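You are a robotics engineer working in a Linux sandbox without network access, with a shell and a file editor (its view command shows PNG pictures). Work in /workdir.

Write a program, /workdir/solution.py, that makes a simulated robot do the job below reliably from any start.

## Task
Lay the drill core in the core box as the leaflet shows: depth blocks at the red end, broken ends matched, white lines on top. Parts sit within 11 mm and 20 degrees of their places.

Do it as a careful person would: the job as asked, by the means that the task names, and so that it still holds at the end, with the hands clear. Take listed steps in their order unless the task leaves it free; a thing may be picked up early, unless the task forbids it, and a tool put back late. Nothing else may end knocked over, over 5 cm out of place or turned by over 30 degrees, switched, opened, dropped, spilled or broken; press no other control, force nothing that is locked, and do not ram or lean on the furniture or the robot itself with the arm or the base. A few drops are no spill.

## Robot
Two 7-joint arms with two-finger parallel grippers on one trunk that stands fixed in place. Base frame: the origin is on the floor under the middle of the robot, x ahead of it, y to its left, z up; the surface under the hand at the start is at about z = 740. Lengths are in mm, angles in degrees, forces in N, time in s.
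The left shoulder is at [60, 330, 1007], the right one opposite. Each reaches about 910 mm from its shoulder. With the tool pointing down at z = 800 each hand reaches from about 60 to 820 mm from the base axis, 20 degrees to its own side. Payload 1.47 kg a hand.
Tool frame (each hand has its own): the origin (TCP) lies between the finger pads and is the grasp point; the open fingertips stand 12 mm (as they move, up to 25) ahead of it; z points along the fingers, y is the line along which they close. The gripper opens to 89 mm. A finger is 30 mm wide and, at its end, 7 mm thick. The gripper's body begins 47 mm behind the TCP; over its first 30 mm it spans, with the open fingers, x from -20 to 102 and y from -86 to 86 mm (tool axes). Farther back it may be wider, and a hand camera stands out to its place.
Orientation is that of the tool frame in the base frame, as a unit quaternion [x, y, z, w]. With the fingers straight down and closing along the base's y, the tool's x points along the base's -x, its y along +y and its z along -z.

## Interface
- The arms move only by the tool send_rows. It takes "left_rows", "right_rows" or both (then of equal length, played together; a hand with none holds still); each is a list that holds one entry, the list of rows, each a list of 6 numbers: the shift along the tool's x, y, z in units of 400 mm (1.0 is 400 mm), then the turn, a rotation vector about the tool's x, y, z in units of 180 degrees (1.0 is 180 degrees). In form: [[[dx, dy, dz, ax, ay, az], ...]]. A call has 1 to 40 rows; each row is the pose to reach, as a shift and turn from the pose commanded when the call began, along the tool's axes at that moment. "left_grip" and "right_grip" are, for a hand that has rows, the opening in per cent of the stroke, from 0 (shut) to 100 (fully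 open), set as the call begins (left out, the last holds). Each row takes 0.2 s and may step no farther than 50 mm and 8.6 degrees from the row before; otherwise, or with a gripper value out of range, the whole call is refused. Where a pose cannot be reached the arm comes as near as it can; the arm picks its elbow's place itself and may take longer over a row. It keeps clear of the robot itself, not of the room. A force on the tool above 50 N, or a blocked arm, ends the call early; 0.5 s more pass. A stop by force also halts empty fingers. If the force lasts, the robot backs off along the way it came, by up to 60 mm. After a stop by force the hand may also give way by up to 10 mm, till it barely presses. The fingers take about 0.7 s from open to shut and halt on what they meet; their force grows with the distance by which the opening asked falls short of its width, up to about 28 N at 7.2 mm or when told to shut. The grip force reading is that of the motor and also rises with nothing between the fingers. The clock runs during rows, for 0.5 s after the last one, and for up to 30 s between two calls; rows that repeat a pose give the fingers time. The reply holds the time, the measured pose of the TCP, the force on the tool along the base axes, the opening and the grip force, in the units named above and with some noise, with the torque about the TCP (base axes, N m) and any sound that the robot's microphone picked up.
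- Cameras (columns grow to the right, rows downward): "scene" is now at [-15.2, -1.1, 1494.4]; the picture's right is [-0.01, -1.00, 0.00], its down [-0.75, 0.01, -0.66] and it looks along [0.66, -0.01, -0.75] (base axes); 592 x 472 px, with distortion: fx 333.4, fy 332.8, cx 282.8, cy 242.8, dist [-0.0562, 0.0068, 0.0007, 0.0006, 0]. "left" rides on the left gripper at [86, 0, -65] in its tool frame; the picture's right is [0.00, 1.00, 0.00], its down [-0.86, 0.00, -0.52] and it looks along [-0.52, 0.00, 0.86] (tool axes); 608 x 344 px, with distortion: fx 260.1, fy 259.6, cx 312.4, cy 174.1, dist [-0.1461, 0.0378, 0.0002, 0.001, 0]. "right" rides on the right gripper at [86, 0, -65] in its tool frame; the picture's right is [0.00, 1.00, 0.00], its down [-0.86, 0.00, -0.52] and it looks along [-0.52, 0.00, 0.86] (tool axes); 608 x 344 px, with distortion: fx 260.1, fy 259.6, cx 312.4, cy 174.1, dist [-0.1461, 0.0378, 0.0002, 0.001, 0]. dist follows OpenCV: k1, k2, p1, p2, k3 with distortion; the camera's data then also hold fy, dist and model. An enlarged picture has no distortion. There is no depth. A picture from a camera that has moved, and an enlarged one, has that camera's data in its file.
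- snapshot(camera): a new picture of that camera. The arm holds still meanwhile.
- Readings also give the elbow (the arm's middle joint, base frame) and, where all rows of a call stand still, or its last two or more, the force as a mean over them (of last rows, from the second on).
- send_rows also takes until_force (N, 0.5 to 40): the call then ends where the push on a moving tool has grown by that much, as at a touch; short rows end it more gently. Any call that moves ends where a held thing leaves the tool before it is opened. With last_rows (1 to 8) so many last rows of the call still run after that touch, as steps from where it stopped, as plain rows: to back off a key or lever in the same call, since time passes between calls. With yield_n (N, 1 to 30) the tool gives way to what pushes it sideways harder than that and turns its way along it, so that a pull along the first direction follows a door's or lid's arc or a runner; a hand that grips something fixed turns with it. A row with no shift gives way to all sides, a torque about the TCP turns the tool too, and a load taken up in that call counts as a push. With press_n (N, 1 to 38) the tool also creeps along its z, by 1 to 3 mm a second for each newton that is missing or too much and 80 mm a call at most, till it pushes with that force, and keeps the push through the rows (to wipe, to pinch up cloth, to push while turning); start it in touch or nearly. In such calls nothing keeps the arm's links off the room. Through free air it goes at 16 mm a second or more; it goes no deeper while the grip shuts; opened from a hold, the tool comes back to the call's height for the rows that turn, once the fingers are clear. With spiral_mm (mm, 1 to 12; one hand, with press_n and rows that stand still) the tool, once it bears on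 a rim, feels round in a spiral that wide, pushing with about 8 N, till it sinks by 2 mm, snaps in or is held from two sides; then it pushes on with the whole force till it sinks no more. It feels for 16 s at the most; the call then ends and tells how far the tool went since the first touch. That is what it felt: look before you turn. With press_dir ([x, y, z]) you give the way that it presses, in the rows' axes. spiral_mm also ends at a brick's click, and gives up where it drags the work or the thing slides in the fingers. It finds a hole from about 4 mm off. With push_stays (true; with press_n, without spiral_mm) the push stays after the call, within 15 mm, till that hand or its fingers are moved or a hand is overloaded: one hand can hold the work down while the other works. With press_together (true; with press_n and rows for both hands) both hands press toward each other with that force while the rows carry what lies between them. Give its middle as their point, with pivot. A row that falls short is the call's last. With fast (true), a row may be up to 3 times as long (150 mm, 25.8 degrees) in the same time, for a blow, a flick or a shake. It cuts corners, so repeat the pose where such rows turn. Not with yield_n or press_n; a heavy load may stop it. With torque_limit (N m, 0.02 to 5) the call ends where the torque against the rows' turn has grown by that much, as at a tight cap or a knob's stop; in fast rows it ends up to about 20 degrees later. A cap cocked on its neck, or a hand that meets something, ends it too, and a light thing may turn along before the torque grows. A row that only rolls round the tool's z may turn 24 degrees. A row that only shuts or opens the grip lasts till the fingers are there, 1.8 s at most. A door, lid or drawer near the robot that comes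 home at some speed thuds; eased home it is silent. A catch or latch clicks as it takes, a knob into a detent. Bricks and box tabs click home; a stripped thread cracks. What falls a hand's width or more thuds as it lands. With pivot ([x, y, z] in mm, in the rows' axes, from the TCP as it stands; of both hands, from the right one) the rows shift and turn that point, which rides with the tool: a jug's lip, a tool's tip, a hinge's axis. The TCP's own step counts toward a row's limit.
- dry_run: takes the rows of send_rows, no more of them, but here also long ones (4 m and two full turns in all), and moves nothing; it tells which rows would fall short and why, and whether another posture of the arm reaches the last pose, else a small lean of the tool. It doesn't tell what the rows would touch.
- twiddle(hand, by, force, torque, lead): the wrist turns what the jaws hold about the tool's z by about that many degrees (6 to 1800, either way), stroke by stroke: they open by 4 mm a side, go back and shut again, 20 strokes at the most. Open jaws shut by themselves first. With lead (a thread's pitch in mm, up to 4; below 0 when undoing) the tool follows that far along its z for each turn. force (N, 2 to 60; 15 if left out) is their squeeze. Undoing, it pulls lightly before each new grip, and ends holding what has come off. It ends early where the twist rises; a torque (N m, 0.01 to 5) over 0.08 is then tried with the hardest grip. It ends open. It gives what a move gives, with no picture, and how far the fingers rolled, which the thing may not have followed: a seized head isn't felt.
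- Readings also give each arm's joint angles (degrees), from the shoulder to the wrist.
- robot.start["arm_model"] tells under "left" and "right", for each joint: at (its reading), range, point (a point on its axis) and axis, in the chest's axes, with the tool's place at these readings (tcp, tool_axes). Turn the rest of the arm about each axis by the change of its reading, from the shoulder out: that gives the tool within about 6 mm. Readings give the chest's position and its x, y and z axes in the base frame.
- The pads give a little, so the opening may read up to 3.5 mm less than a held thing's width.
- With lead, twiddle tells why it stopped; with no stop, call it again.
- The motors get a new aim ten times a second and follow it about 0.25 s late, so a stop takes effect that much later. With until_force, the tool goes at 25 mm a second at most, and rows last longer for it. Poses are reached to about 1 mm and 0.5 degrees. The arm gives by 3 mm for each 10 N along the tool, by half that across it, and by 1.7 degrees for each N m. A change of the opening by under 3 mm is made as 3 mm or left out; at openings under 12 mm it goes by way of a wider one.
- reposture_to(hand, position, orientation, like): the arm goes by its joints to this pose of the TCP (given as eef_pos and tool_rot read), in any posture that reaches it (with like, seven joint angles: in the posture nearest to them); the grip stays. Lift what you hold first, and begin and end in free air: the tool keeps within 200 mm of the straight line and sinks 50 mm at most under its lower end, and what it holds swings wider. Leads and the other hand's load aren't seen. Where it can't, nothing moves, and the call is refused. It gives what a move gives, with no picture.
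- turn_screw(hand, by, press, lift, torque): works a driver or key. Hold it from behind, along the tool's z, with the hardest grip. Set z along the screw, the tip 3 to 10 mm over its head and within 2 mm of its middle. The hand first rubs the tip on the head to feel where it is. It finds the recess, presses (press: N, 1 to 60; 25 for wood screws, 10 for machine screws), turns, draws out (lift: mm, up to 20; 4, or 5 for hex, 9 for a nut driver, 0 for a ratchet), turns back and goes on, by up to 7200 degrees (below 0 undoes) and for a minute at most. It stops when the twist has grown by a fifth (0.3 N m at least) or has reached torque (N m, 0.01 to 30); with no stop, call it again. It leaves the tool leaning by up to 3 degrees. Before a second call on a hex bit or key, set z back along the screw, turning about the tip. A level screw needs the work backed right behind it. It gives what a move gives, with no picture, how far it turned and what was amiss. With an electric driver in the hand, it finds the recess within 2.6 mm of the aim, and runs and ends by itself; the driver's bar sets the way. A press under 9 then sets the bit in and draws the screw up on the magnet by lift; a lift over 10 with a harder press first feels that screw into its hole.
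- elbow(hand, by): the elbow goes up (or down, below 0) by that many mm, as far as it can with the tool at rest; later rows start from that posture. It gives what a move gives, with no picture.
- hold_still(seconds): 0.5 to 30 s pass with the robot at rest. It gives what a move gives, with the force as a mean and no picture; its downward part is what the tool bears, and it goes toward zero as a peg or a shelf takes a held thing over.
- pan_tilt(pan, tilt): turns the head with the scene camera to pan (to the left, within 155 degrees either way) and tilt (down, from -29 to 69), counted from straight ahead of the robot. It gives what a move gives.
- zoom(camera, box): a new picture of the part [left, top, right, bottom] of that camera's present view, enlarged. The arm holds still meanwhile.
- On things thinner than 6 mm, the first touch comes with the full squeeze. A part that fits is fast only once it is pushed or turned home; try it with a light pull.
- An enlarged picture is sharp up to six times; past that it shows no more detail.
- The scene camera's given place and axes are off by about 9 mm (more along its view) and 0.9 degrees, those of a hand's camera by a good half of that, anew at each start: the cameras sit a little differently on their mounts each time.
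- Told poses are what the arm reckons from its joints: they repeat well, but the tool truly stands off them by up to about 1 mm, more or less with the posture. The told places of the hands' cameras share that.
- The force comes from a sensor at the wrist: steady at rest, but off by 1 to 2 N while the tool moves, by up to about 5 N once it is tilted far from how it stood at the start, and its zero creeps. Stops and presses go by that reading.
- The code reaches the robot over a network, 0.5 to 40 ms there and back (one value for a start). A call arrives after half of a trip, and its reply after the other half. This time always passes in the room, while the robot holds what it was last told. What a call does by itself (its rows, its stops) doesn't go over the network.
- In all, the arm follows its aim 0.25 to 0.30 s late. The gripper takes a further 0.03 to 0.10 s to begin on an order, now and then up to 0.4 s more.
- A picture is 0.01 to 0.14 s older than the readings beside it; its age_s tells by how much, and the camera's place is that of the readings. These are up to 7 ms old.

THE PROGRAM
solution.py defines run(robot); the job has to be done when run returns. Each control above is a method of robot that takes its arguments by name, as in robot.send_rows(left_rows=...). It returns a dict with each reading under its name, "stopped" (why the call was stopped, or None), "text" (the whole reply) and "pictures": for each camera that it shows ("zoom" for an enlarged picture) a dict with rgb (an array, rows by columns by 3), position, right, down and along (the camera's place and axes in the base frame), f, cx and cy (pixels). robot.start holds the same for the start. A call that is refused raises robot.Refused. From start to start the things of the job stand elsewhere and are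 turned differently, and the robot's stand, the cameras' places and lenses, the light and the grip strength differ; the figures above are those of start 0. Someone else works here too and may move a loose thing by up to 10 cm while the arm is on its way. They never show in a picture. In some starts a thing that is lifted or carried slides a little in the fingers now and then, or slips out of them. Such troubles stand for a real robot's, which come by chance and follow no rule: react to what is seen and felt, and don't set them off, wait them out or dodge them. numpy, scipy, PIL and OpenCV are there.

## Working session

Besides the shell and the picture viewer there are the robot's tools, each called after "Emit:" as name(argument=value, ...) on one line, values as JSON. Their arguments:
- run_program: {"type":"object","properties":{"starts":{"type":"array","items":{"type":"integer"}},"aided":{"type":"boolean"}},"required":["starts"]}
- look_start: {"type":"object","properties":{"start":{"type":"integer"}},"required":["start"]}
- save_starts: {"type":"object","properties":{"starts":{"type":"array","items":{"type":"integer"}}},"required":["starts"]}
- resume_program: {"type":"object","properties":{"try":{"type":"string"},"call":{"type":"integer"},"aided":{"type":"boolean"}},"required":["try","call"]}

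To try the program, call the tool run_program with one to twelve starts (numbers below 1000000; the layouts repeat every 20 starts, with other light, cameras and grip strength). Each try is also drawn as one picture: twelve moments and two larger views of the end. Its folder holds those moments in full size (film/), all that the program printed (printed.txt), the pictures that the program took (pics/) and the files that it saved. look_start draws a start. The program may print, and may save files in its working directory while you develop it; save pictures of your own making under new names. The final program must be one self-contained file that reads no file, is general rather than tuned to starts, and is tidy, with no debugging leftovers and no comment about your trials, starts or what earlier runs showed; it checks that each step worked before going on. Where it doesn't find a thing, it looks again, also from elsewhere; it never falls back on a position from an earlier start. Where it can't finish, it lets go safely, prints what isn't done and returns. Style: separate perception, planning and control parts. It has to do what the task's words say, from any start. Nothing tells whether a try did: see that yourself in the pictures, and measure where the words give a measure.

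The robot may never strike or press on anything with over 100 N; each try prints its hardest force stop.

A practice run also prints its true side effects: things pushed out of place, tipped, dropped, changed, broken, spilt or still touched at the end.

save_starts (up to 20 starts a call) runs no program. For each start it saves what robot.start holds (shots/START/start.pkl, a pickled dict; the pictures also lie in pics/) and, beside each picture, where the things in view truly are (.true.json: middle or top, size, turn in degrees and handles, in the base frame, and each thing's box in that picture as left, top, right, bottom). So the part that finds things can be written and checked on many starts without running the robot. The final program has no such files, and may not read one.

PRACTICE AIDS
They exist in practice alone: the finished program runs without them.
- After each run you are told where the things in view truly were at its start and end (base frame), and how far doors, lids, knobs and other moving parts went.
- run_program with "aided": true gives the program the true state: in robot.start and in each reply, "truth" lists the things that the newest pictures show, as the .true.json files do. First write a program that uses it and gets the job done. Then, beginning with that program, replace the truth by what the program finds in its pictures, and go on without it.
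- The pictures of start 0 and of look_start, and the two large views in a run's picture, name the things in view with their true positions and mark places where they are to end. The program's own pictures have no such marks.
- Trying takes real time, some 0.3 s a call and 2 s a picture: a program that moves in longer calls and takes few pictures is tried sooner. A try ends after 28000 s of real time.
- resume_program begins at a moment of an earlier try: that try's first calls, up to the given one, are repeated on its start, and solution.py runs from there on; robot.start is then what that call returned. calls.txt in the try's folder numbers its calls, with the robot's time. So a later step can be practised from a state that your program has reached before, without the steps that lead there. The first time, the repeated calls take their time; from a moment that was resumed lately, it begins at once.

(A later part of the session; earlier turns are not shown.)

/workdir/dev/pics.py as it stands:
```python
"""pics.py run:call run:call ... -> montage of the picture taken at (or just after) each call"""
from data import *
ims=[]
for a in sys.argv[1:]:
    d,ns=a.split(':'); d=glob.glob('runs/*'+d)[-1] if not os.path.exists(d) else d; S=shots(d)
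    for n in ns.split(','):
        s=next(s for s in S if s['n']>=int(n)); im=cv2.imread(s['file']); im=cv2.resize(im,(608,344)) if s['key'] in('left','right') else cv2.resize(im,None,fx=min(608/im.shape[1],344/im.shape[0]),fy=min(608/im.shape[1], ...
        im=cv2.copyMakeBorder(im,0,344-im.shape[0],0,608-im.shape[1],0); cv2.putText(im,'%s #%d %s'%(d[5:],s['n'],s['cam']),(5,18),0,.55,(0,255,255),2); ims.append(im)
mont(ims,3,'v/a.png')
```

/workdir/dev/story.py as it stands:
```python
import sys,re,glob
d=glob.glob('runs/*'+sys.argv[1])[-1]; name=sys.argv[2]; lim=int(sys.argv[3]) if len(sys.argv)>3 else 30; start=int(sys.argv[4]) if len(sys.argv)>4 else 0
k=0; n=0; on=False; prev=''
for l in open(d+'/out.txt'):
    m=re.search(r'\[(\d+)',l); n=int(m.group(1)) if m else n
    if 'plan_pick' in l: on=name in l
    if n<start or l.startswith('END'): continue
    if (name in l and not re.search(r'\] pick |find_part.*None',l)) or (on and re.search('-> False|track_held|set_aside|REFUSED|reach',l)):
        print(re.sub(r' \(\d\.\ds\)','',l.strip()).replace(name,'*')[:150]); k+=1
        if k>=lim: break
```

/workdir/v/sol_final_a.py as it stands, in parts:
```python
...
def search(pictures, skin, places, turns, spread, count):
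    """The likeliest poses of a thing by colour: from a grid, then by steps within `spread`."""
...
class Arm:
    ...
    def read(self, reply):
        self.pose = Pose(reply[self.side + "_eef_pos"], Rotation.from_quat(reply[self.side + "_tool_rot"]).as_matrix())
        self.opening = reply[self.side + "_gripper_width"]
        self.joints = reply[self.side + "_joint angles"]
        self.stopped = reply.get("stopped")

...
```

View /workdir/runs/015_start41/film.png

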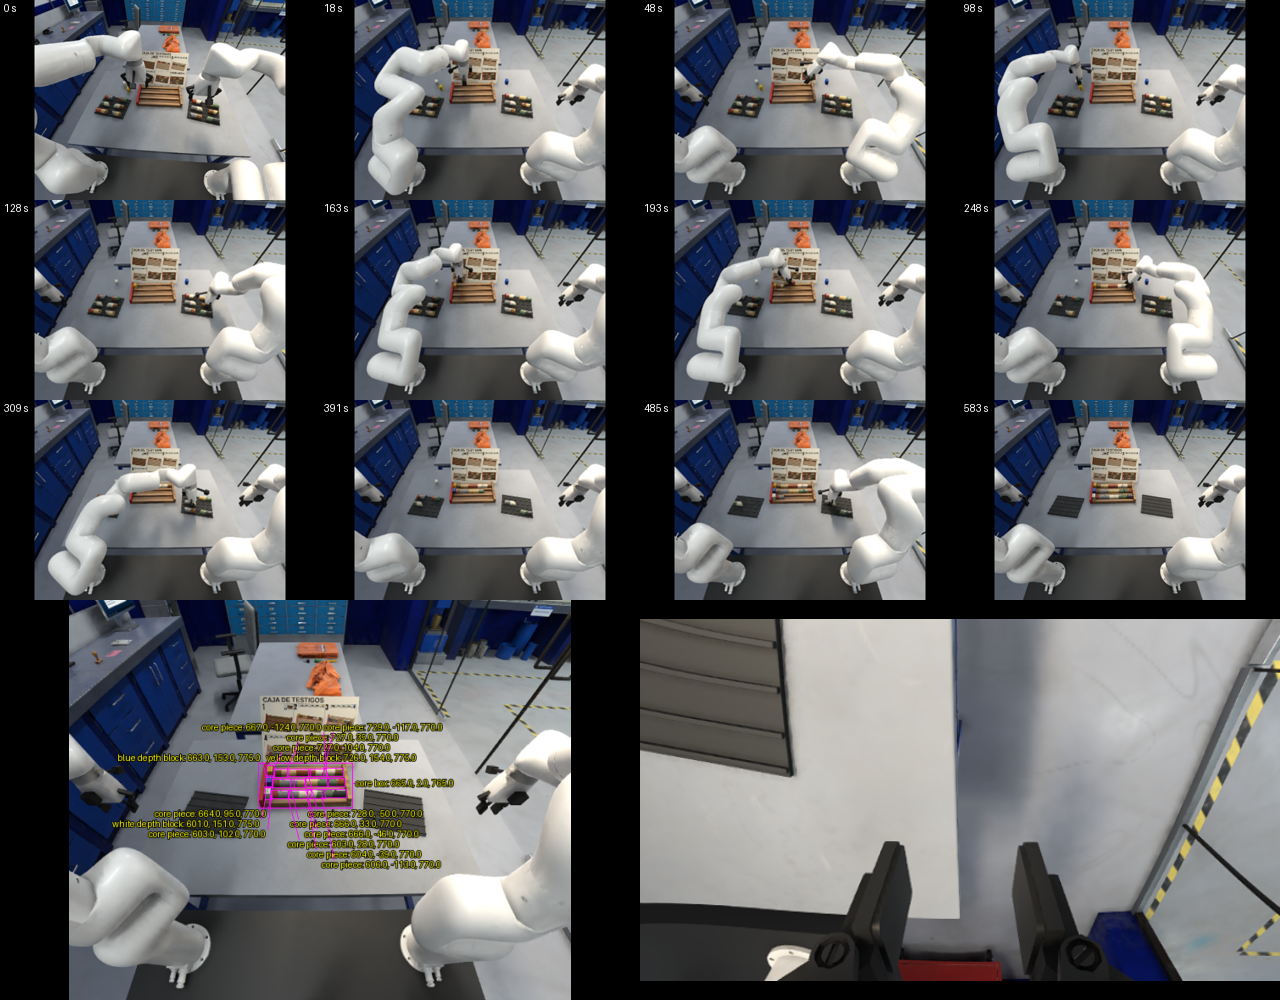

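```bash
cd /workdir && cat dev/truth.py dev/data.py dev/replay.py; ls runs/015_start41 runs/015_start41/film; cat runs/015_start41/printed.txt
```

```text
from data import *
SRC=('a_head.py','b1_edges.py','b2_look.py','b3_track.py','c_plan.py')
globals().update(load_src(*SRC))
SIZES = [None,72,100,87,85,None,92,71,101,71,None,74,95,81,97]
PARTS=[p for r in make_rows() for p in r]
def true_pose(part, t):
    pose = flat_pose(*t["centre"], t["yaw"])
    if not part.is_block:
        if abs(t["centre"][2]-764)<.5: pose.p[2]=763.5
        if abs(t["centre"][2]-769.5)<.6: pose.p[2]=769.4
        pose = pose @ Pose(X*RADIUS*(abs(part.slopes[0])-abs(part.slopes[1]))/2)
    return pose
def replay(d):
    known={}; tilt={}; box=None
    def update(truth):
        nonlocal box
        seen=set()
        for t in truth:
            if t['name']=='core box': box=flat_pose(*t['centre'][:2],TABLE,t['yaw']); continue
            c=[p for p,s in zip(PARTS,SIZES) if (t['name'].split()[0]==p.colours[0] if p.is_block else (t['name']=='core piece' and abs(s-t['size'][0])<.6))]
            if len(c)>1:
                if c[0] not in known or c[1] not in known: c=[c[0] if t['yaw']<0 else c[1]]
                else:
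                    still=[p for p in c if np.linalg.norm(known[p].p-t['centre'])<8]
                    laid0=np.linalg.norm((box@c[0].place).p-known[c[0]].p)<15
                    c=still[:1] or [c[1] if laid0 else c[0]]
            known[c[0]]=true_pose(c[0],t); tilt[c[0]]=t['tilt']; seen.add(c[0])
        return seen
    update(log(d)[0][2]['truth'])
    for s in shots(d):
        s['seen']=update(s['truth']); s['poses']=dict(known); s['tilt']=dict(tilt); s['box']=box
        yield s
def tool(s): 
    r=s['read']; return Pose(r[s['cam']+'_eef_pos'],Rotation.from_quat(r[s['cam']+'_tool_rot']).as_matrix()), r[s['cam']+'_gripper_width']
CAL=pickle.load(open('/workdir/dev/cal.pkl','rb'))
def cameras(d):
    cams={k:Camera() for k in('left','right','scene')}
    for k in('left','right'): cams[k].mount=Pose(*CAL[d,k][:2])
    return cams
def pic(s,cams):
    return Picture(dict(s['data'],rgb=rgb(s)),cams[s['cam']],finger_solids(tool(s)[0],tool(s)[1]+5,1.5) if s['cam']!='scene' else ())
RUNS=sorted(glob.glob('runs/00[678]_start*'))
def draw(P,items,scale=2,blinds=()):
    im=cv2.resize(P.rgb[:,:,::-1].astype(np.uint8),None,fx=scale,fy=scale,interpolation=cv2.INTER_CUBIC)
    for outline,pose in items:
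        o=outline(pose.inv@P.eye); pts=pose@o.points; sh=P.shows(pts,blinds)
        for uv,k in zip(P.project(pts),sh):
            if P.frames(uv): cv2.circle(im,tuple(int(round(a)) for a in (uv+.5)*scale-.5),1,(0,255,0) if k else (255,0,0),-1)
    return im
def phase(s):
    """target part and phase of a hand shot"""
    if s['cam']=='scene': return None,None
    T,w=tool(s)
    p=min(s['poses'],key=lambda p:np.linalg.norm((s['poses'][p].p-T.p)*[1,1,.3]))
    q=T.inv@s['poses'][p].p
    if np.linalg.norm((s['poses'][p].p-T.p)[:2])>25 or p not in s['seen']: return None,None
    return p,('held' if w<38 and np.linalg.norm(q)<50 else 'laid' if w<50 else 'hover')
import pickle, glob, os, sys, json, time
import numpy as np, cv2
sys.path.insert(0,'/workdir/dev')
from mont import mont
np.set_printoptions(precision=2,suppress=True,linewidth=190)
def load_src(*names):
    g={}
    exec(compile(''.join(open('/workdir/src/'+n).read() for n in names),'src','exec'),g)
    return g
def log(d):
    f=open(d+'/log.pkl','rb'); out=[]
    while True:
        try: out.append(pickle.load(f))
        except Exception: return out
def shots(d):
    """one dict per picture: n, cam, data (no rgb), file, readings, truth"""
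    last=None; out=[]
    for n,(name,kw,r) in enumerate(log(d)):
        if 'left_eef_pos' in r: last=r
        if name in('snapshot','zoom') and 'pictures' in r:
            k=list(r['pictures'])[0]
            out.append(dict(n=n,cam=kw['camera'],key=k,data=r['pictures'][k],file='%s/pics/%03d_%s.png'%(d,n,k),read=last,truth=r.get('truth',[])))
    fs=[f for f in sorted(glob.glob(d+'/pics/*.png'),key=lambda f:int(os.path.basename(f).split('_')[0])) if not os.path.basename(f).startswith('000')]
    for s,f in zip(out,fs):
        assert f.endswith(s['key']+'.png'),(f,s['key']); s['file']=f
    return out[:len(fs)]
def rgb(s): return cv2.imread(s['file'])[:,:,::-1]
"""replay(run, n, hook): run the run's own program on its logged replies up to call n"""
from data import *
class Done(Exception): pass
class Fake:
    class Refused(Exception): pass
    def __init__(s,d,stop):
        s.L=log(d); s.S={x['n']:x for x in shots(d)}; s.start=s.L[0][2]; s.n=0; s.stop=stop
    def __getattr__(s,name):
        def call(**kw):
            s.n+=1
            if s.n>s.stop: raise Done
            nm,k,r=s.L[s.n]; assert nm==name,(s.n,nm,name)
            if 'refused' in r: raise s.Refused(r['refused'])
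            if s.n in s.S: x=s.S[s.n]; r=dict(r,pictures={x['key']:dict(x['data'],rgb=rgb(x))})
            return r
        return call
def replay_run(d,stop,watch=()):
    d=glob.glob('runs/*'+d)[-1]; g={}; exec(compile(open(d+'/solution.py').read().split('\n\ndef _trace')[0],'sol','exec'),g)
    robot=Fake(d,stop); calls=[]
    for w in watch:
        def wrap(f,w):
            def h(*a,**k):
                import copy
                pre=[copy.copy(x) if isinstance(x,g['Part']) else x for x in a]
                r=f(*a,**k); calls.append((robot.n,w,pre,r)); return r
            return h
        g[w]=wrap(g[w],w)
    job=g['Job'](robot)
    try: job.work()
    except Done: pass
    return g,job,calls
runs/015_start41:
calls.txt
film
film.png
pics
printed.txt
solution.py

runs/015_start41/film:
00_0s.png
01_18s.png
02_48s.png
03_98s.png
04_128s.png
05_163s.png
06_193s.png
07_248s.png
08_309s.png
09_391s.png
10_485s.png
11_583s.png
The core is laid.
```

```bash
cd /workdir && cat > dev/gstats.py <<'E'
import sys,re,glob,collections
C=collections.defaultdict(lambda:[0,0,set(),set()])
for d in sorted(sum((glob.glob('runs/%s*'%a) for a in sys.argv[1:]),[])):
    plan=None; L=open(d+'/out.txt').read().split('\n')
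    for i,l in enumerate(L):
        m=re.search(r'plan_pick (\S+) (\w+) -> T\((\d+) \w+ \[(.*?)\] w(\d+)/(\d+) a(-?\d+) (final|<)',l)
        if m: plan=m
        if re.match(r'\[\d+ t\d+\] pick ',l):
            r=next(x for x in L[i+1:] if x.startswith('  -> '))
            k=(plan.group(2),abs(int(plan.group(7))),int(plan.group(6))-int(plan.group(5)),min(int(plan.group(3))//50*50,150))
            ok='True' in r; C[k][ok]+=1; C[k][2+ok].add(d.split('start')[1])
for k in sorted(C): print(k,'fail',C[k][0],sorted(C[k][2]),'ok',C[k][1],sorted(C[k][3]) if len(C[k][3])<6 else '')
E
python dev/gstats.py 012 013 014; python dev/story.py 014_start32 "yellow block" 40 | head -50; grep -n INJECT runs/014_start32/out.txt
```

```text
('block', 0, 10, 50) fail 0 [] ok 1 ['2']
('block', 0, 22, 0) fail 0 [] ok 90 
('block', 0, 22, 50) fail 0 [] ok 13 
('block', 0, 22, 100) fail 0 [] ok 4 ['14', '39', '8']
('block', 0, 22, 150) fail 0 [] ok 1 ['32']
('block', 8, 22, 100) fail 0 [] ok 2 ['11', '17']
('block', 8, 22, 150) fail 4 ['32'] ok 2 ['11', '27']
('block', 17, 22, 100) fail 2 ['32'] ok 0 []
('block', 17, 22, 150) fail 24 ['32', '35'] ok 0 []
('piece', 0, 10, 50) fail 0 [] ok 3 ['10', '33']
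('piece', 0, 22, 0) fail 1 ['39'] ok 426 
('piece', 0, 22, 50) fail 0 [] ok 21 
('piece', 8, 22, 100) fail 0 [] ok 2 ['33', '36']
('piece', 8, 22, 150) fail 0 [] ok 1 ['39']
('piece', 17, 22, 100) fail 9 ['36', '39'] ok 1 ['36']
('piece', 17, 22, 150) fail 30 ['25', '36', '39'] ok 1 ['21']
[37] find_part * -> F(<[820.9 241.7 763.3] y-68 t0> 0.88 156)
[37] plan_pick * -> T(54 left [-39.5  50.   -0. ] w36/58 a0 <[400.   0. 763.] y-39 t0>)
[39] track_lying * -> <[821.1 243.3 763.1] y-67 t0>
[44] INJECT drop of * at [662.8 159.  856.3] (6/18)
[46 t111] set_aside
[47 t112] locate * [583.5 105.7 830.7] left
[53] find_part * -> F(<[666.  165.9 779.3] y93 t61> 0.87 70)
[53] track_lying * -> <[666.  165.9 779.3] y93 t60>
[53] plan_pick * -> T(140 left [-39.5  60.   -0. ] w24/46 a-17 <[400.   0. 763.] y51 t0>)
[57] track_lying * -> <[664.9 166.3 779. ] y-87 t58>
[57] plan_pick * -> T(140 left [-39.5  60.   -0. ] w24/46 a-17 <[400.   0. 763.] y-129 t0>)
[61] track_lying * -> <[664.9 166.2 778.8] y-87 t59>
-> False
[64] plan_pick * -> T(145 left [-39.5  60.   -0. ] w24/46 a-17 <[400.   0. 763.] y-129 t0>)
[68] track_lying * -> <[662.  165.4 778.8] y-81 t62>
-> False
[71] plan_pick * -> T(153 left [-39.5  60.   -0. ] w24/46 a-17 <[400.   0. 763.] y-129 t0>)
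[75] track_lying * -> <[661.7 165.3 778.1] y-83 t64>
-> False
[78] plan_pick * -> T(158 left [-39.5  60.   -0. ] w24/46 a-17 <[400.   0. 763.] y-129 t0>)
[80] track_lying * -> <[660.9 166.  777.7] y-85 t65>
-> False
[83] plan_pick * -> T(166 left [-39.5  60.   -0. ] w24/46 a-17 <[400.   0. 763.] y-129 t0>)
[85] track_lying * -> <[660.8 166.6 777.6] y-85 t65>
-> False
[88] plan_pick * -> T(171 left [-39.5  60.   -0. ] w24/46 a-17 <[400.   0. 763.] y-129 t0>)
[90] track_lying * -> <[660.6 166.8 777.3] y-85 t66>
-> False
[93] plan_pick * -> T(178 left [-39.5  60.   -0. ] w24/46 a-17 <[400.   0. 763.] y-129 t0>)
[95] track_lying * -> <[660.9 166.3 777.7] y-84 t66>
-> False
[98] plan_pick * -> T(183 left [-39.5  60.   -0. ] w24/46 a-17 <[400.   0. 763.] y-129 t0>)
[100] track_lying * -> <[660.7 166.9 777.7] y-86 t65>
-> False
[103] plan_pick * -> T(182 left [-39.5  60.  -15. ] w35/57 a-8 <[400.   0. 763.] y-129 t0>)
[105] track_lying * -> <[661.  166.9 777.4] y-85 t65>
-> False
[110] plan_pick * -> T(187 left [-39.5  60.  -15. ] w35/57 a-8 <[400.   0. 763.] y-129 t0>)
[112] track_lying * -> <[661.1 166.3 777.7] y-84 t65>
-> False
37:[44] INJECT drop of yellow block at [662.8 159.  856.3] (6/18)
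112:[135] INJECT drop of brown-tan piece at [663.7 121.4 862.2] (18/19)
122:[150] INJECT drop of brown-tan piece at [624.8 104.9 856. ] (4/24)
256:[326] INJECT drop of white block at [538.  146.1 865.1] (9/10)
410:[503] INJECT drop of yellow block at [391.3   8.6 844.9] (11/22)
```

```bash
cd /workdir && for s in 21 25 35 36 39; do echo "== $s"; grep -E "a-?17 " runs/014_start$s/out.txt | awk '{k=$3; if(!(k in seen)){seen[k]=1; print}}' | cut -c1-170; done; grep -nE "INJECT|find_part.*F\(" runs/014_start{21,25,35,36,39}/out.txt | cut -c6-150 | awk 'NR<70'
```

```text
== 21
[276] plan_pick grey-cream piece -> T(157 right [ 46.   0. -30.] w35/57 a-17 <[400.    0.  757.4] y-134 t30>) (0.6s)
== 25
[161] plan_pick red-cream piece -> T(153 left [-27.   0. -30.] w35/57 a-17 <[365.    0.  757.4] y153 t30>) (0.7s)
== 35
[154] plan_pick yellow block -> T(153 left [-87.9 -30.   -0. ] w36/58 a17 <[400.   0. 763.] y92 t0>) (1.5s)
== 36
[111] plan_pick brown-tan piece -> T(262 right [ 44.7   0.  -30. ] w35/57 a-17 <[400.    0.  757.4] y45 t60>) (2.2s)
[396] plan_pick cream-green piece -> T(142 left [-45.1   0.  -30. ] w35/57 a-17 <[400.    0.  757.4] y-45 t0>) (0.6s)
== 39
[172] plan_pick cream-brown piece -> T(136 left [-45.   0.  30.] w35/57 a-17 <[400.    0.  757.4] y135 t60>) (3.2s)
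014_start21/out.txt:19:[39] find_part brown-tan piece -> F(<[ 522.8 -411.   764.9] y-102 t1> 0.86 217) (1.3s)
014_start21/out.txt:20:[39] find_part tan-red piece -> F(<[475.2 441.2 765.7] y82 t1> 0.91 203) (1.3s)
014_start21/out.txt:21:[39] find_part red-cream piece -> F(<[ 616.1 -304.1  765. ] y-102 t0> 0.80 224) (0.9s)
014_start21/out.txt:22:[39] find_part cream-brown piece -> F(<[526.1 308.5 765.3] y-99 t0> 0.96 224) (1.2s)
014_start21/out.txt:23:[39] find_part brown-grey piece -> F(<[ 478.  -275.9  765.4] y78 t3> 0.85 227) (1.3s)
014_start21/out.txt:24:[39] find_part grey-tan piece -> F(<[457.1 319.  765.9] y-99 t1> 0.89 224) (1.3s)
014_start21/out.txt:25:[39] find_part tan-green piece -> F(<[ 591.2 -425.5  764.6] y-102 t1> 0.86 207) (1.4s)
014_start21/out.txt:26:[39] find_part green-red piece -> F(<[595.5 298.5 764.8] y81 t0> 0.96 224) (1.1s)
014_start21/out.txt:27:[39] find_part red-grey piece -> F(<[613.8 421.4 764.6] y-99 t0> 0.88 239) (1.3s)
014_start21/out.txt:28:[39] find_part grey-cream piece -> F(<[ 547.4 -290.   765.2] y-102 t0> 0.84 224) (2.7s)
014_start21/out.txt:29:[39] find_part cream-green piece -> F(<[544.3 431.1 764.9] y81 t1> 0.90 172) (1.4s)
014_start21/out.txt:30:[39] find_part yellow block -> F(<[720.9 279.1 762.6] y-84 t0> 0.94 108) (0.4s)
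014_start21/out.txt:31:[39] find_part blue block -> F(<[ 795.  -311.7  763.4] y-88 t1> 0.77 116) (0.8s)
014_start21/out.txt:32:[39] find_part white block -> F(<[788.8 331.2 762.5] y-63 t0> 0.84 136) (0.4s)
014_start21/out.txt:33:[39] find_part green-black piece -> F(<[ 453.4 -397.3  764.9] y-102 t1> 0.74 259) (5.1s)
014_start21/out.txt:111:    [139] find_part blue block -> F(<[489.5 -75.1 762.4] y-52 t1> 0.80 122) (0.4s)
014_start21/out.txt:144:    [181] find_part grey-tan piece -> F(<[457.4 318.3 764.1] y-100 t0> 0.94 238) (1.1s)
014_start21/out.txt:212:[269] INJECT drop of grey-cream piece at [586.6 -84.  855.4] (7/13)
014_start21/out.txt:215:    [276] find_part grey-cream piece -> F(<[607.5 -82.  769.9] y-89 t79> 0.92 152) (1.3s)
014_start21/out.txt:231:    [288] find_part grey-cream piece -> F(<[603.2 -82.2 769.6] y-89 t66> 0.86 163) (1.2s)
014_start21/out.txt:240:[296] INJECT drop of grey-cream piece at [532.6 -33.2 851. ] (10/26)
014_start21/out.txt:243:    [303] find_part grey-cream piece -> F(<[539.9 -46.6 771.5] y-146 t77> 0.89 190) (1.1s)
014_start21/out.txt:288:[360] INJECT drop of green-black piece at [ 477.2 -355.4  852.3] (2/13)
014_start21/out.txt:291:    [368] find_part green-black piece -> F(<[ 480.  -351.8  769. ] y-98 t1> 0.77 245) (5.5s)
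014_start21/out.txt:297:[375] INJECT drop of green-black piece at [ 599.  -132.4  857.8] (8/11)
014_start21/out.txt:300:    [382] find_part green-black piece -> F(<[ 604.6 -122.8  787.6] y-97 t31> 0.90 226) (1.3s)
014_start25/out.txt:17:[35] find_part brown-tan piece -> F(<[ 563.8 -425.   764.8] y-71 t0> 0.88 162) (1.3s)
014_start25/out.txt:18:[35] find_part tan-red piece -> F(<[425.  415.1 764.7] y93 t1> 0.91 200) (1.3s)
014_start25/out.txt:19:[35] find_part red-cream piece -> F(<[ 589.  -285.4  765.4] y-71 t1> 0.84 224) (1.4s)
014_start25/out.txt:20:[35] find_part cream-brown piece -> F(<[500.9 294.7 764.9] y-88 t1> 0.92 224) (1.2s)
014_start25/out.txt:21:[35] find_part brown-grey piece -> F(<[ 456.4 -331.9  764.6] y109 t1> 0.83 224) (1.2s)
014_start25/out.txt:22:[35] find_part grey-tan piece -> F(<[431.  291.5 764.8] y-87 t1> 0.89 227) (1.4s)
014_start25/out.txt:23:[35] find_part tan-green piece -> F(<[ 630.2 -402.2  765. ] y-71 t1> 0.90 213) (1.4s)
014_start25/out.txt:24:[35] find_part green-red piece -> F(<[571.2 298.4 764.9] y92 t1> 0.86 224) (1.2s)
014_start25/out.txt:25:[35] find_part red-grey piece -> F(<[565.1 422.5 764.9] y-88 t2> 0.83 156) (1.2s)
014_start25/out.txt:26:[35] find_part grey-cream piece -> F(<[ 522.8 -308.8  764.9] y-71 t1> 0.85 242) (1.3s)
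014_start25/out.txt:27:[35] find_part cream-green piece -> F(<[494.8 418.7 764.8] y93 t0> 0.90 258) (1.4s)
014_start25/out.txt:28:[35] find_part green-black piece -> F(<[ 497.7 -449.4  763.1] y-70 t1> 0.78 186) (5.4s)
014_start25/out.txt:29:[35] find_part yellow block -> F(<[774.8 272.3 763.2] y-63 t0> 0.87 156) (0.4s)
014_start25/out.txt:30:[35] find_part blue block -> F(<[ 722.9 -284.9  764.8] y-61 t1> 0.86 108) (0.4s)
014_start25/out.txt:31:[35] find_part white block -> F(<[684.4 363.7 763.6] y-116 t0> 0.79 156) (1.5s)
014_start25/out.txt:60:[74] INJECT drop of tan-red piece at [506.7 272.4 855. ] (9/25)
014_start25/out.txt:64:    [83] find_part tan-red piece -> F(<[514.1 264.3 798.1] y33 t15> 0.88 218) (1.2s)
014_start25/out.txt:85:[106] INJECT drop of red-cream piece at [654.4 -49.4 856.3] (8/11)
014_start25/out.txt:88:    [113] find_part red-cream piece -> F(<[662.  -45.7 769.8] y-71 t23> 0.84 249) (1.2s)
014_start25/out.txt:107:[138] INJECT drop of red-cream piece at [381.   -2.6 846.8] (1/12)
014_start25/out.txt:110:    [145] find_part red-cream piece -> F(<[381.3  -2.9 758.1] y-114 t0> 0.90 234) (1.3s)
014_start25/out.txt:116:[152] INJECT drop of red-cream piece at [490.  -14.  851.2] (4/12)
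014_start25/out.txt:120:    [161] find_part red-cream piece -> F(<[522.3 -19.6 770.5] y-72 t91> 0.85 234) (0.8s)
014_start25/out.txt:199:[243] INJECT drop of cream-brown piece at [667.6 -67.  860.5] (2/3)
014_start25/out.txt:202:    [250] find_part cream-brown piece -> F(<[668.3 -66.2 769.9] y-71 t1> 0.88 249) (0.8s)
014_start25/out.txt:826:      [940] find_part grey-cream piece -> F(<[367.4  -4.6 757.4] y-71 t0> 0.87 224) (1.3s)
014_start25/out.txt:1508:  [1701] find_part cream-brown piece -> F(<[669.1 -67.2 770.3] y-72 t1> 0.84 249) (1.2s)
014_start25/out.txt:2038:      [2268] find_part grey-cream piece -> F(<[367.3  -2.8 757.9] y-71 t0> 0.86 224) (0.9s)
014_start25/out.txt:2069:  [2306] find_part cream-green piece -> F(<[ 401.6 -159.9  757.4] y-72 t0> 0.93 249) (1.0s)
014_start25/out.txt:2409:    [2677] find_part red-grey piece -> F(<[492.2  78.  770.2] y-72 t2> 0.85 208) (1.0s)
014_start25/out.txt:2824:  [3097] find_part grey-cream piece -> F(<[365.1   0.5 757.7] y-71 t0> 0.87 249) (1.0s)
014_start35/out.txt:17:[35] find_part brown-tan piece -> F(<[ 496.9 -412.4  764.4] y-119 t0> 0.79 256) (1.6s)
014_start35/out.txt:18:[35] find_part tan-red piece -> F(<[477.6 381.3 765.6] y113 t1> 0.92 223) (1.3s)
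014_start35/out.txt:19:[35] find_part red-cream piece -> F(<[ 618.6 -338.6  764.6] y-120 t0> 0.85 224) (1.3s)
014_start35/out.txt:20:[35] find_part cream-brown piece -> F(<[589.5 293.4 765. ] y-68 t0> 0.95 224) (1.2s)
014_start35/out.txt:21:[35] find_part brown-grey piece -> F(<[ 496.  -270.   765.1] y60 t2> 0.80 224) (1.4s)
014_start35/out.txt:22:[35] find_part grey-tan piece -> F(<[524.6 266.9 765.2] y-68 t1> 0.95 224) (1.4s)
014_start35/out.txt:23:[35] find_part tan-green piece -> F(<[ 558.1 -446.3  764.8] y-119 t1> 0.81 126) (1.2s)
014_start35/out.txt:24:[35] find_part green-red piece -> F(<[654.2 320.5 764.5] y112 t0> 0.92 224) (1.2s)
014_start35/out.txt:25:[35] find_part red-grey piece -> F(<[606.8 435.2 765. ] y-68 t0> 0.83 260) (1.3s)
014_start35/out.txt:26:[35] find_part grey-cream piece -> F(<[ 557.3 -304.4  764.9] y-119 t1> 0.88 241) (1.3s)
014_start35/out.txt:27:[35] find_part cream-green piece -> F(<[542.3 407.5 765.9] y113 t0> 0.90 154) (1.4s)
014_start35/out.txt:28:[35] find_part yellow block -> F(<[741.8 233.8 762.7] y-91 t1> 0.90 156) (0.4s)
```

```bash
cd /workdir && python dev/story.py 014_start35 "yellow block" 14 100; python dev/story.py 014_start35 "brown-tan piece" 14 40;  python dev/story.py 014_start23 "block" 24 60 | cut -c1-140; python dev/pics.py 014_start32:50,57 014_start35:152,154,158 014_start36:109,395 014_start39:170 014_start25:160
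```

```text
[103] find_part * -> F(<[610.3  87.3 776.7] y90 t178> 0.56 91)
[103] track_lying * -> None
[103] plan_pick * -> T(63 left [-42.9  60.   -0. ] w24/46 a0 <[400.   0. 758.] y-133 t90>) (15.3s)
[108] track_lying * -> None
[108 t272] locate * [610.3  87.3 776.7] left
[115] find_part * -> F(<[600.8  86.6 780. ] y89 t131> 0.90 136)
[115] track_lying * -> <[600.8  86.6 780. ] y89 t131>
[115] plan_pick * -> T(25 left [-42.9  20.   -0. ] w24/46 a0 <[400.   0. 758.] y47 t90>)
[119] track_lying * -> <[601.7  87.1 780.5] y89 t131>
[124] INJECT drop of * at [477.9  35.2 859.8] (8/15)
[126 t314] set_aside
[127 t315] locate * [426.   12.9 828.6] left
[133] find_part * -> F(<[429.6  -0.1 752.5] y-148 t89> 0.94 103)
[133] track_lying * -> <[429.7  -0.1 752.3] y60 t90>
[174] plan_pick * -> T(32 right [92.1 28.   0. ] w35/57 a0 final)
[177] track_lying * -> <[ 496.9 -412.7  763.5] y-119 t0>
[182] INJECT drop of * at [ 562.8 -214.   858. ] (7/20)
[184 t434] set_aside
[185 t435] locate * [ 593.6 -122.8  835.5] right
[236] right hand out of reach, approached as far as the arm can: row 10 (row 10: the arm would meet the other arm; short by 5.0 mm and 3.0 degrees)
[524 t1146] locate *
[531] find_part * -> F(<[ 507.7 -106.4  773.9] y-87 t76> 0.58 112)
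[571 t1258] locate *
[577] find_part * -> F(<[495.4 -93.6 790.2] y101 t77> 0.56 139)
Not in place: *
[60] track_lying yellow * -> <[679.  141.8 775.1] y-89 t0>
[202] plan_pick blue * -> T(29 right [90.2 10.  -0. ] w36/58 a0 final)
[204] track_lying blue * -> None
[204 t431] locate blue * [ 714.4 -285.5  764.1] right
[214] find_part blue * -> F(<[971.3 328.2 789.5] y-52 t79> 0.61 63)
[215] find_part blue * -> F(<[ 752.7 -331.4  757.6] y-71 t0> 0.96 78)
[222] find_part blue * -> F(<[ 746.2 -327.5  763.3] y-70 t1> 0.90 139)
[222] track_lying blue * -> <[ 746.2 -327.4  763.2] y-70 t0>
[222] plan_pick blue * -> T(40 right [90.2 10.  -0. ] w36/58 a0 final)
[224] track_lying blue * -> <[ 746.2 -326.   763. ] y-70 t0>
[229] INJECT drop of blue * at [671.9 -72.9 862.3] (9/18)
[231 t481] set_aside
[232 t482] locate blue * [645.5  29.7 841. ] right
[238] find_part blue * -> F(<[622.7 -62.3 779. ] y-90 t124> 0.91 156)
[238] track_lying blue * -> <[622.7 -62.3 779. ] y-90 t124>
[238] plan_pick blue * -> T(1 left [-44.8   0.   -0. ] w24/46 a0 <[400.   0. 758.] y45 t90>)
[244] track_lying blue * -> <[621.  -63.9 780.5] y-91 t121>
[249] INJECT drop of blue * at [586.3 -53.6 865.6] (3/26)
[251 t528] set_aside
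[252 t529] locate blue * [567.6 -42.5 842.8] left
[258] find_part blue * -> F(<[610.5 -55.3 777. ] y-95 t153> 0.67 132)
[258] track_lying blue * -> <[610.5 -55.2 777. ] y-95 t153>
[258] plan_pick blue * -> T(62 left [-44.8  60.   -0. ] w24/46 a0 <[400.   0. 758.] y45 t90>)
[263] track_lying blue * -> <[611.5 -55.2 778.2] y-95 t158>
```

View /workdir/v/a.png

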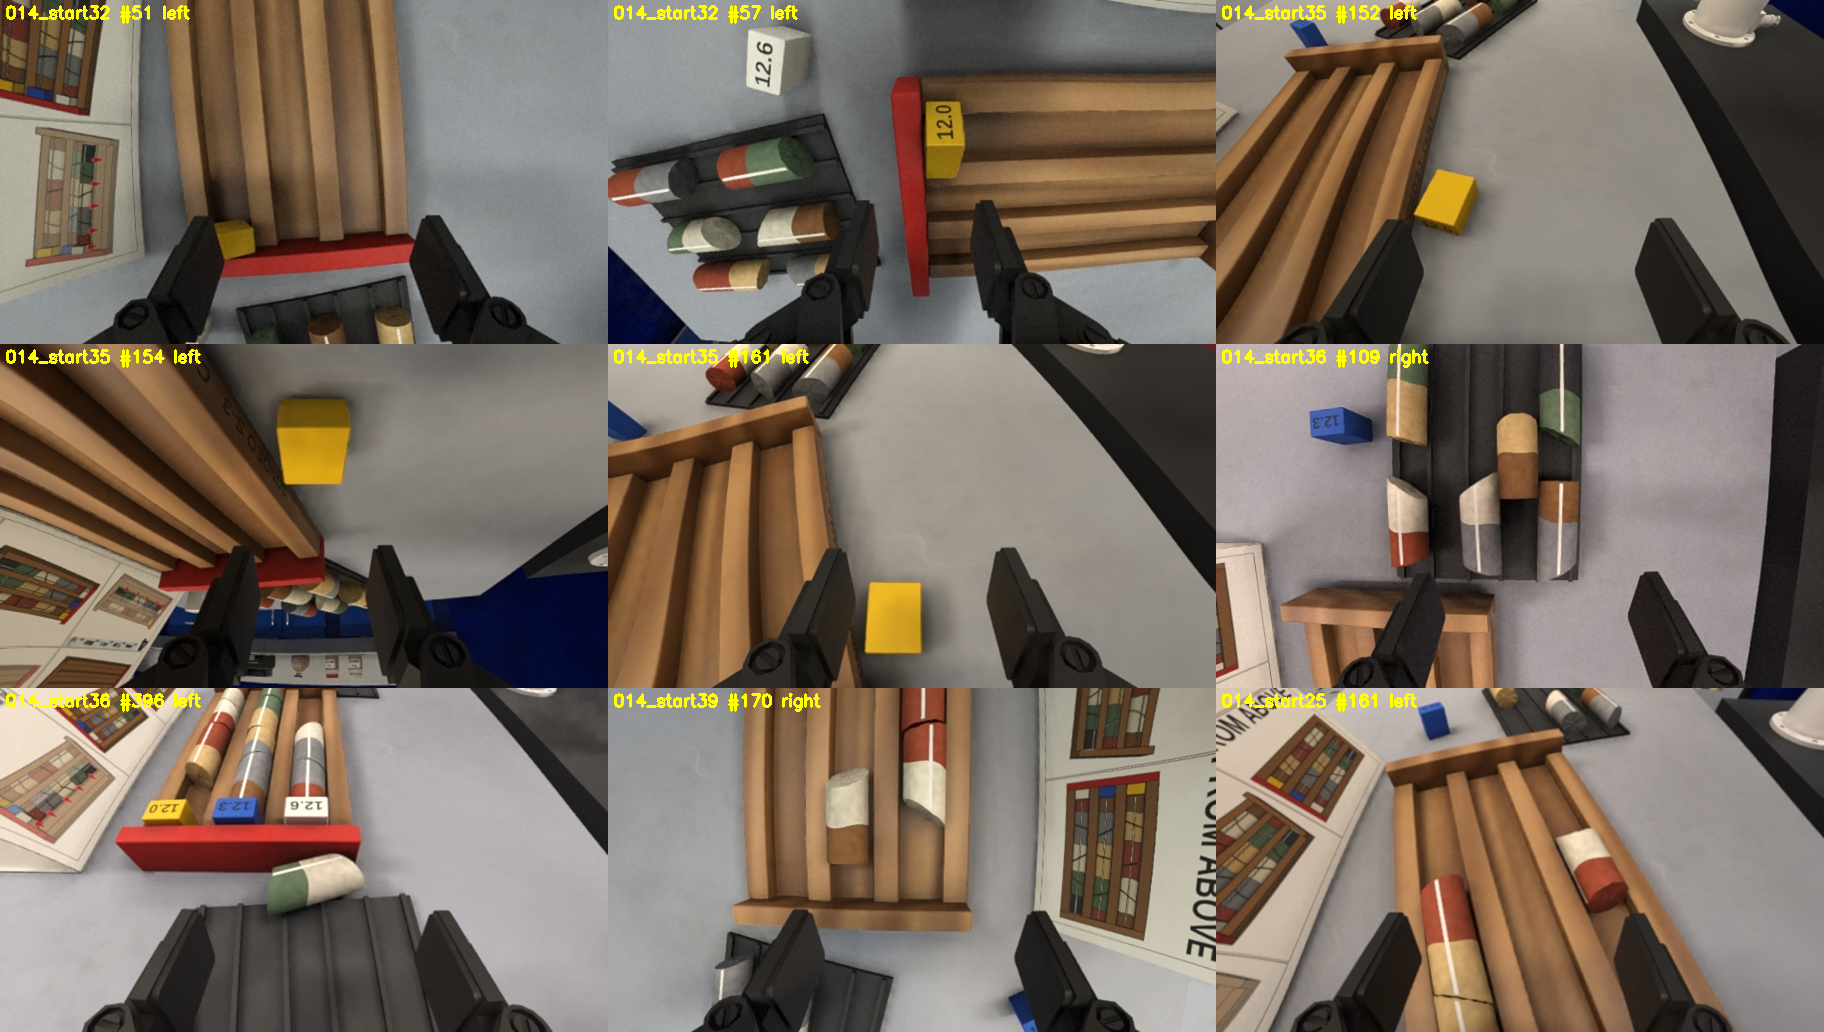

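```bash
cd /workdir && python dev/story.py 014_start23 "blue block" 36 263 | cut -c1-140; python dev/pics.py 014_start35:187,190,194,195,200,203 014_start23:287,291,296
```

```text
[263] track_lying * -> <[611.5 -55.2 778.2] y-95 t158>
[269] track_held None
[275] track_lying * -> <[398.3   0.8 769.4] y46 t90>
[275] plan_pick * -> T(50 left [-44.8  60.   -0. ] w24/46 a0 <[400.   0. 763.] y45 t0>)
[279] track_lying * -> <[399.4  -0.1 770.3] y-135 t90>
[279] plan_pick * -> T(50 right [45.2 60.  -0. ] w24/46 a0 <[400.   0. 763.] y135 t0>)
[282] track_lying * -> <[398.9   1.6 768.4] y-134 t99>
[282] plan_pick * -> T(1 left [-44.8   0.   -0. ] w24/46 a0 <[400.   0. 758.] y-135 t90>) (15.1s)
[287] track_lying * -> <[398.9   0.4 770.4] y-134 t90>
[287] plan_pick * -> T(50 right [45.2 60.  -0. ] w24/46 a0 <[400.   0. 763.] y135 t0>)
[290] track_lying * -> <[398.5   2.1 768.6] y-134 t99>
[290] plan_pick * -> T(1 left [-44.8   0.   -0. ] w24/46 a0 <[400.   0. 758.] y-135 t90>) (15.2s)
[295] track_lying * -> <[399.    0.4 770.7] y-134 t90>
[295] plan_pick * -> T(50 right [45.2 60.  -0. ] w24/46 a0 <[400.   0. 763.] y135 t0>)
[298] track_lying * -> <[398.6   1.9 768.6] y-134 t99>
[298] plan_pick * -> T(1 left [-44.8   0.   -0. ] w24/46 a0 <[400.   0. 758.] y-135 t90>) (15.7s)
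[303] track_lying * -> <[398.8   0.4 770.6] y-134 t90>
[303] plan_pick * -> T(50 right [45.2 60.  -0. ] w24/46 a0 <[400.   0. 763.] y135 t0>)
[306] track_lying * -> <[398.8   1.6 768.7] y-135 t99>
[306] plan_pick * -> T(1 left [-44.8   0.   -0. ] w24/46 a0 <[400.   0. 758.] y-135 t90>) (15.8s)
[311] track_lying * -> <[399.    0.2 770.1] y-134 t90>
[311] plan_pick * -> T(50 right [45.2 60.  -0. ] w24/46 a0 <[400.   0. 763.] y135 t0>)
[314] track_lying * -> <[398.7   1.8 768.4] y-134 t99>
[471] plan_pick * -> T(1 left [-44.6   0.   -0. ] w24/46 a0 <[400.   0. 758.] y-135 t90>) (15.5s)
[473] track_lying * -> <[398.7   0.7 770.9] y-134 t90>
[473] plan_pick * -> T(50 right [45.4 60.  -0. ] w24/46 a0 <[400.   0. 763.] y135 t0>)
[478] track_lying * -> <[398.5   1.8 768.6] y-134 t99>
[478] plan_pick * -> T(1 left [-44.6   0.   -0. ] w24/46 a0 <[400.   0. 758.] y-135 t90>) (15.1s)
[481] track_lying * -> <[398.7   0.6 771.1] y-134 t90>
[481] plan_pick * -> T(50 right [45.4 60.  -0. ] w24/46 a0 <[400.   0. 763.] y135 t0>)
[486] track_lying * -> <[398.5   1.9 768.8] y-135 t99>
[486] plan_pick * -> T(1 left [-44.6   0.   -0. ] w24/46 a0 <[400.   0. 758.] y-135 t90>) (15.0s)
[489] track_lying * -> <[398.8   0.5 770.7] y-134 t90>
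[489] plan_pick * -> T(50 right [45.4 60.  -0. ] w24/46 a0 <[400.   0. 763.] y135 t0>)
[494] track_lying * -> <[398.9   2.1 768.5] y-134 t99>
[494] plan_pick * -> T(1 left [-44.6   0.   -0. ] w24/46 a0 <[400.   0. 758.] y-135 t90>) (15.3s)
```

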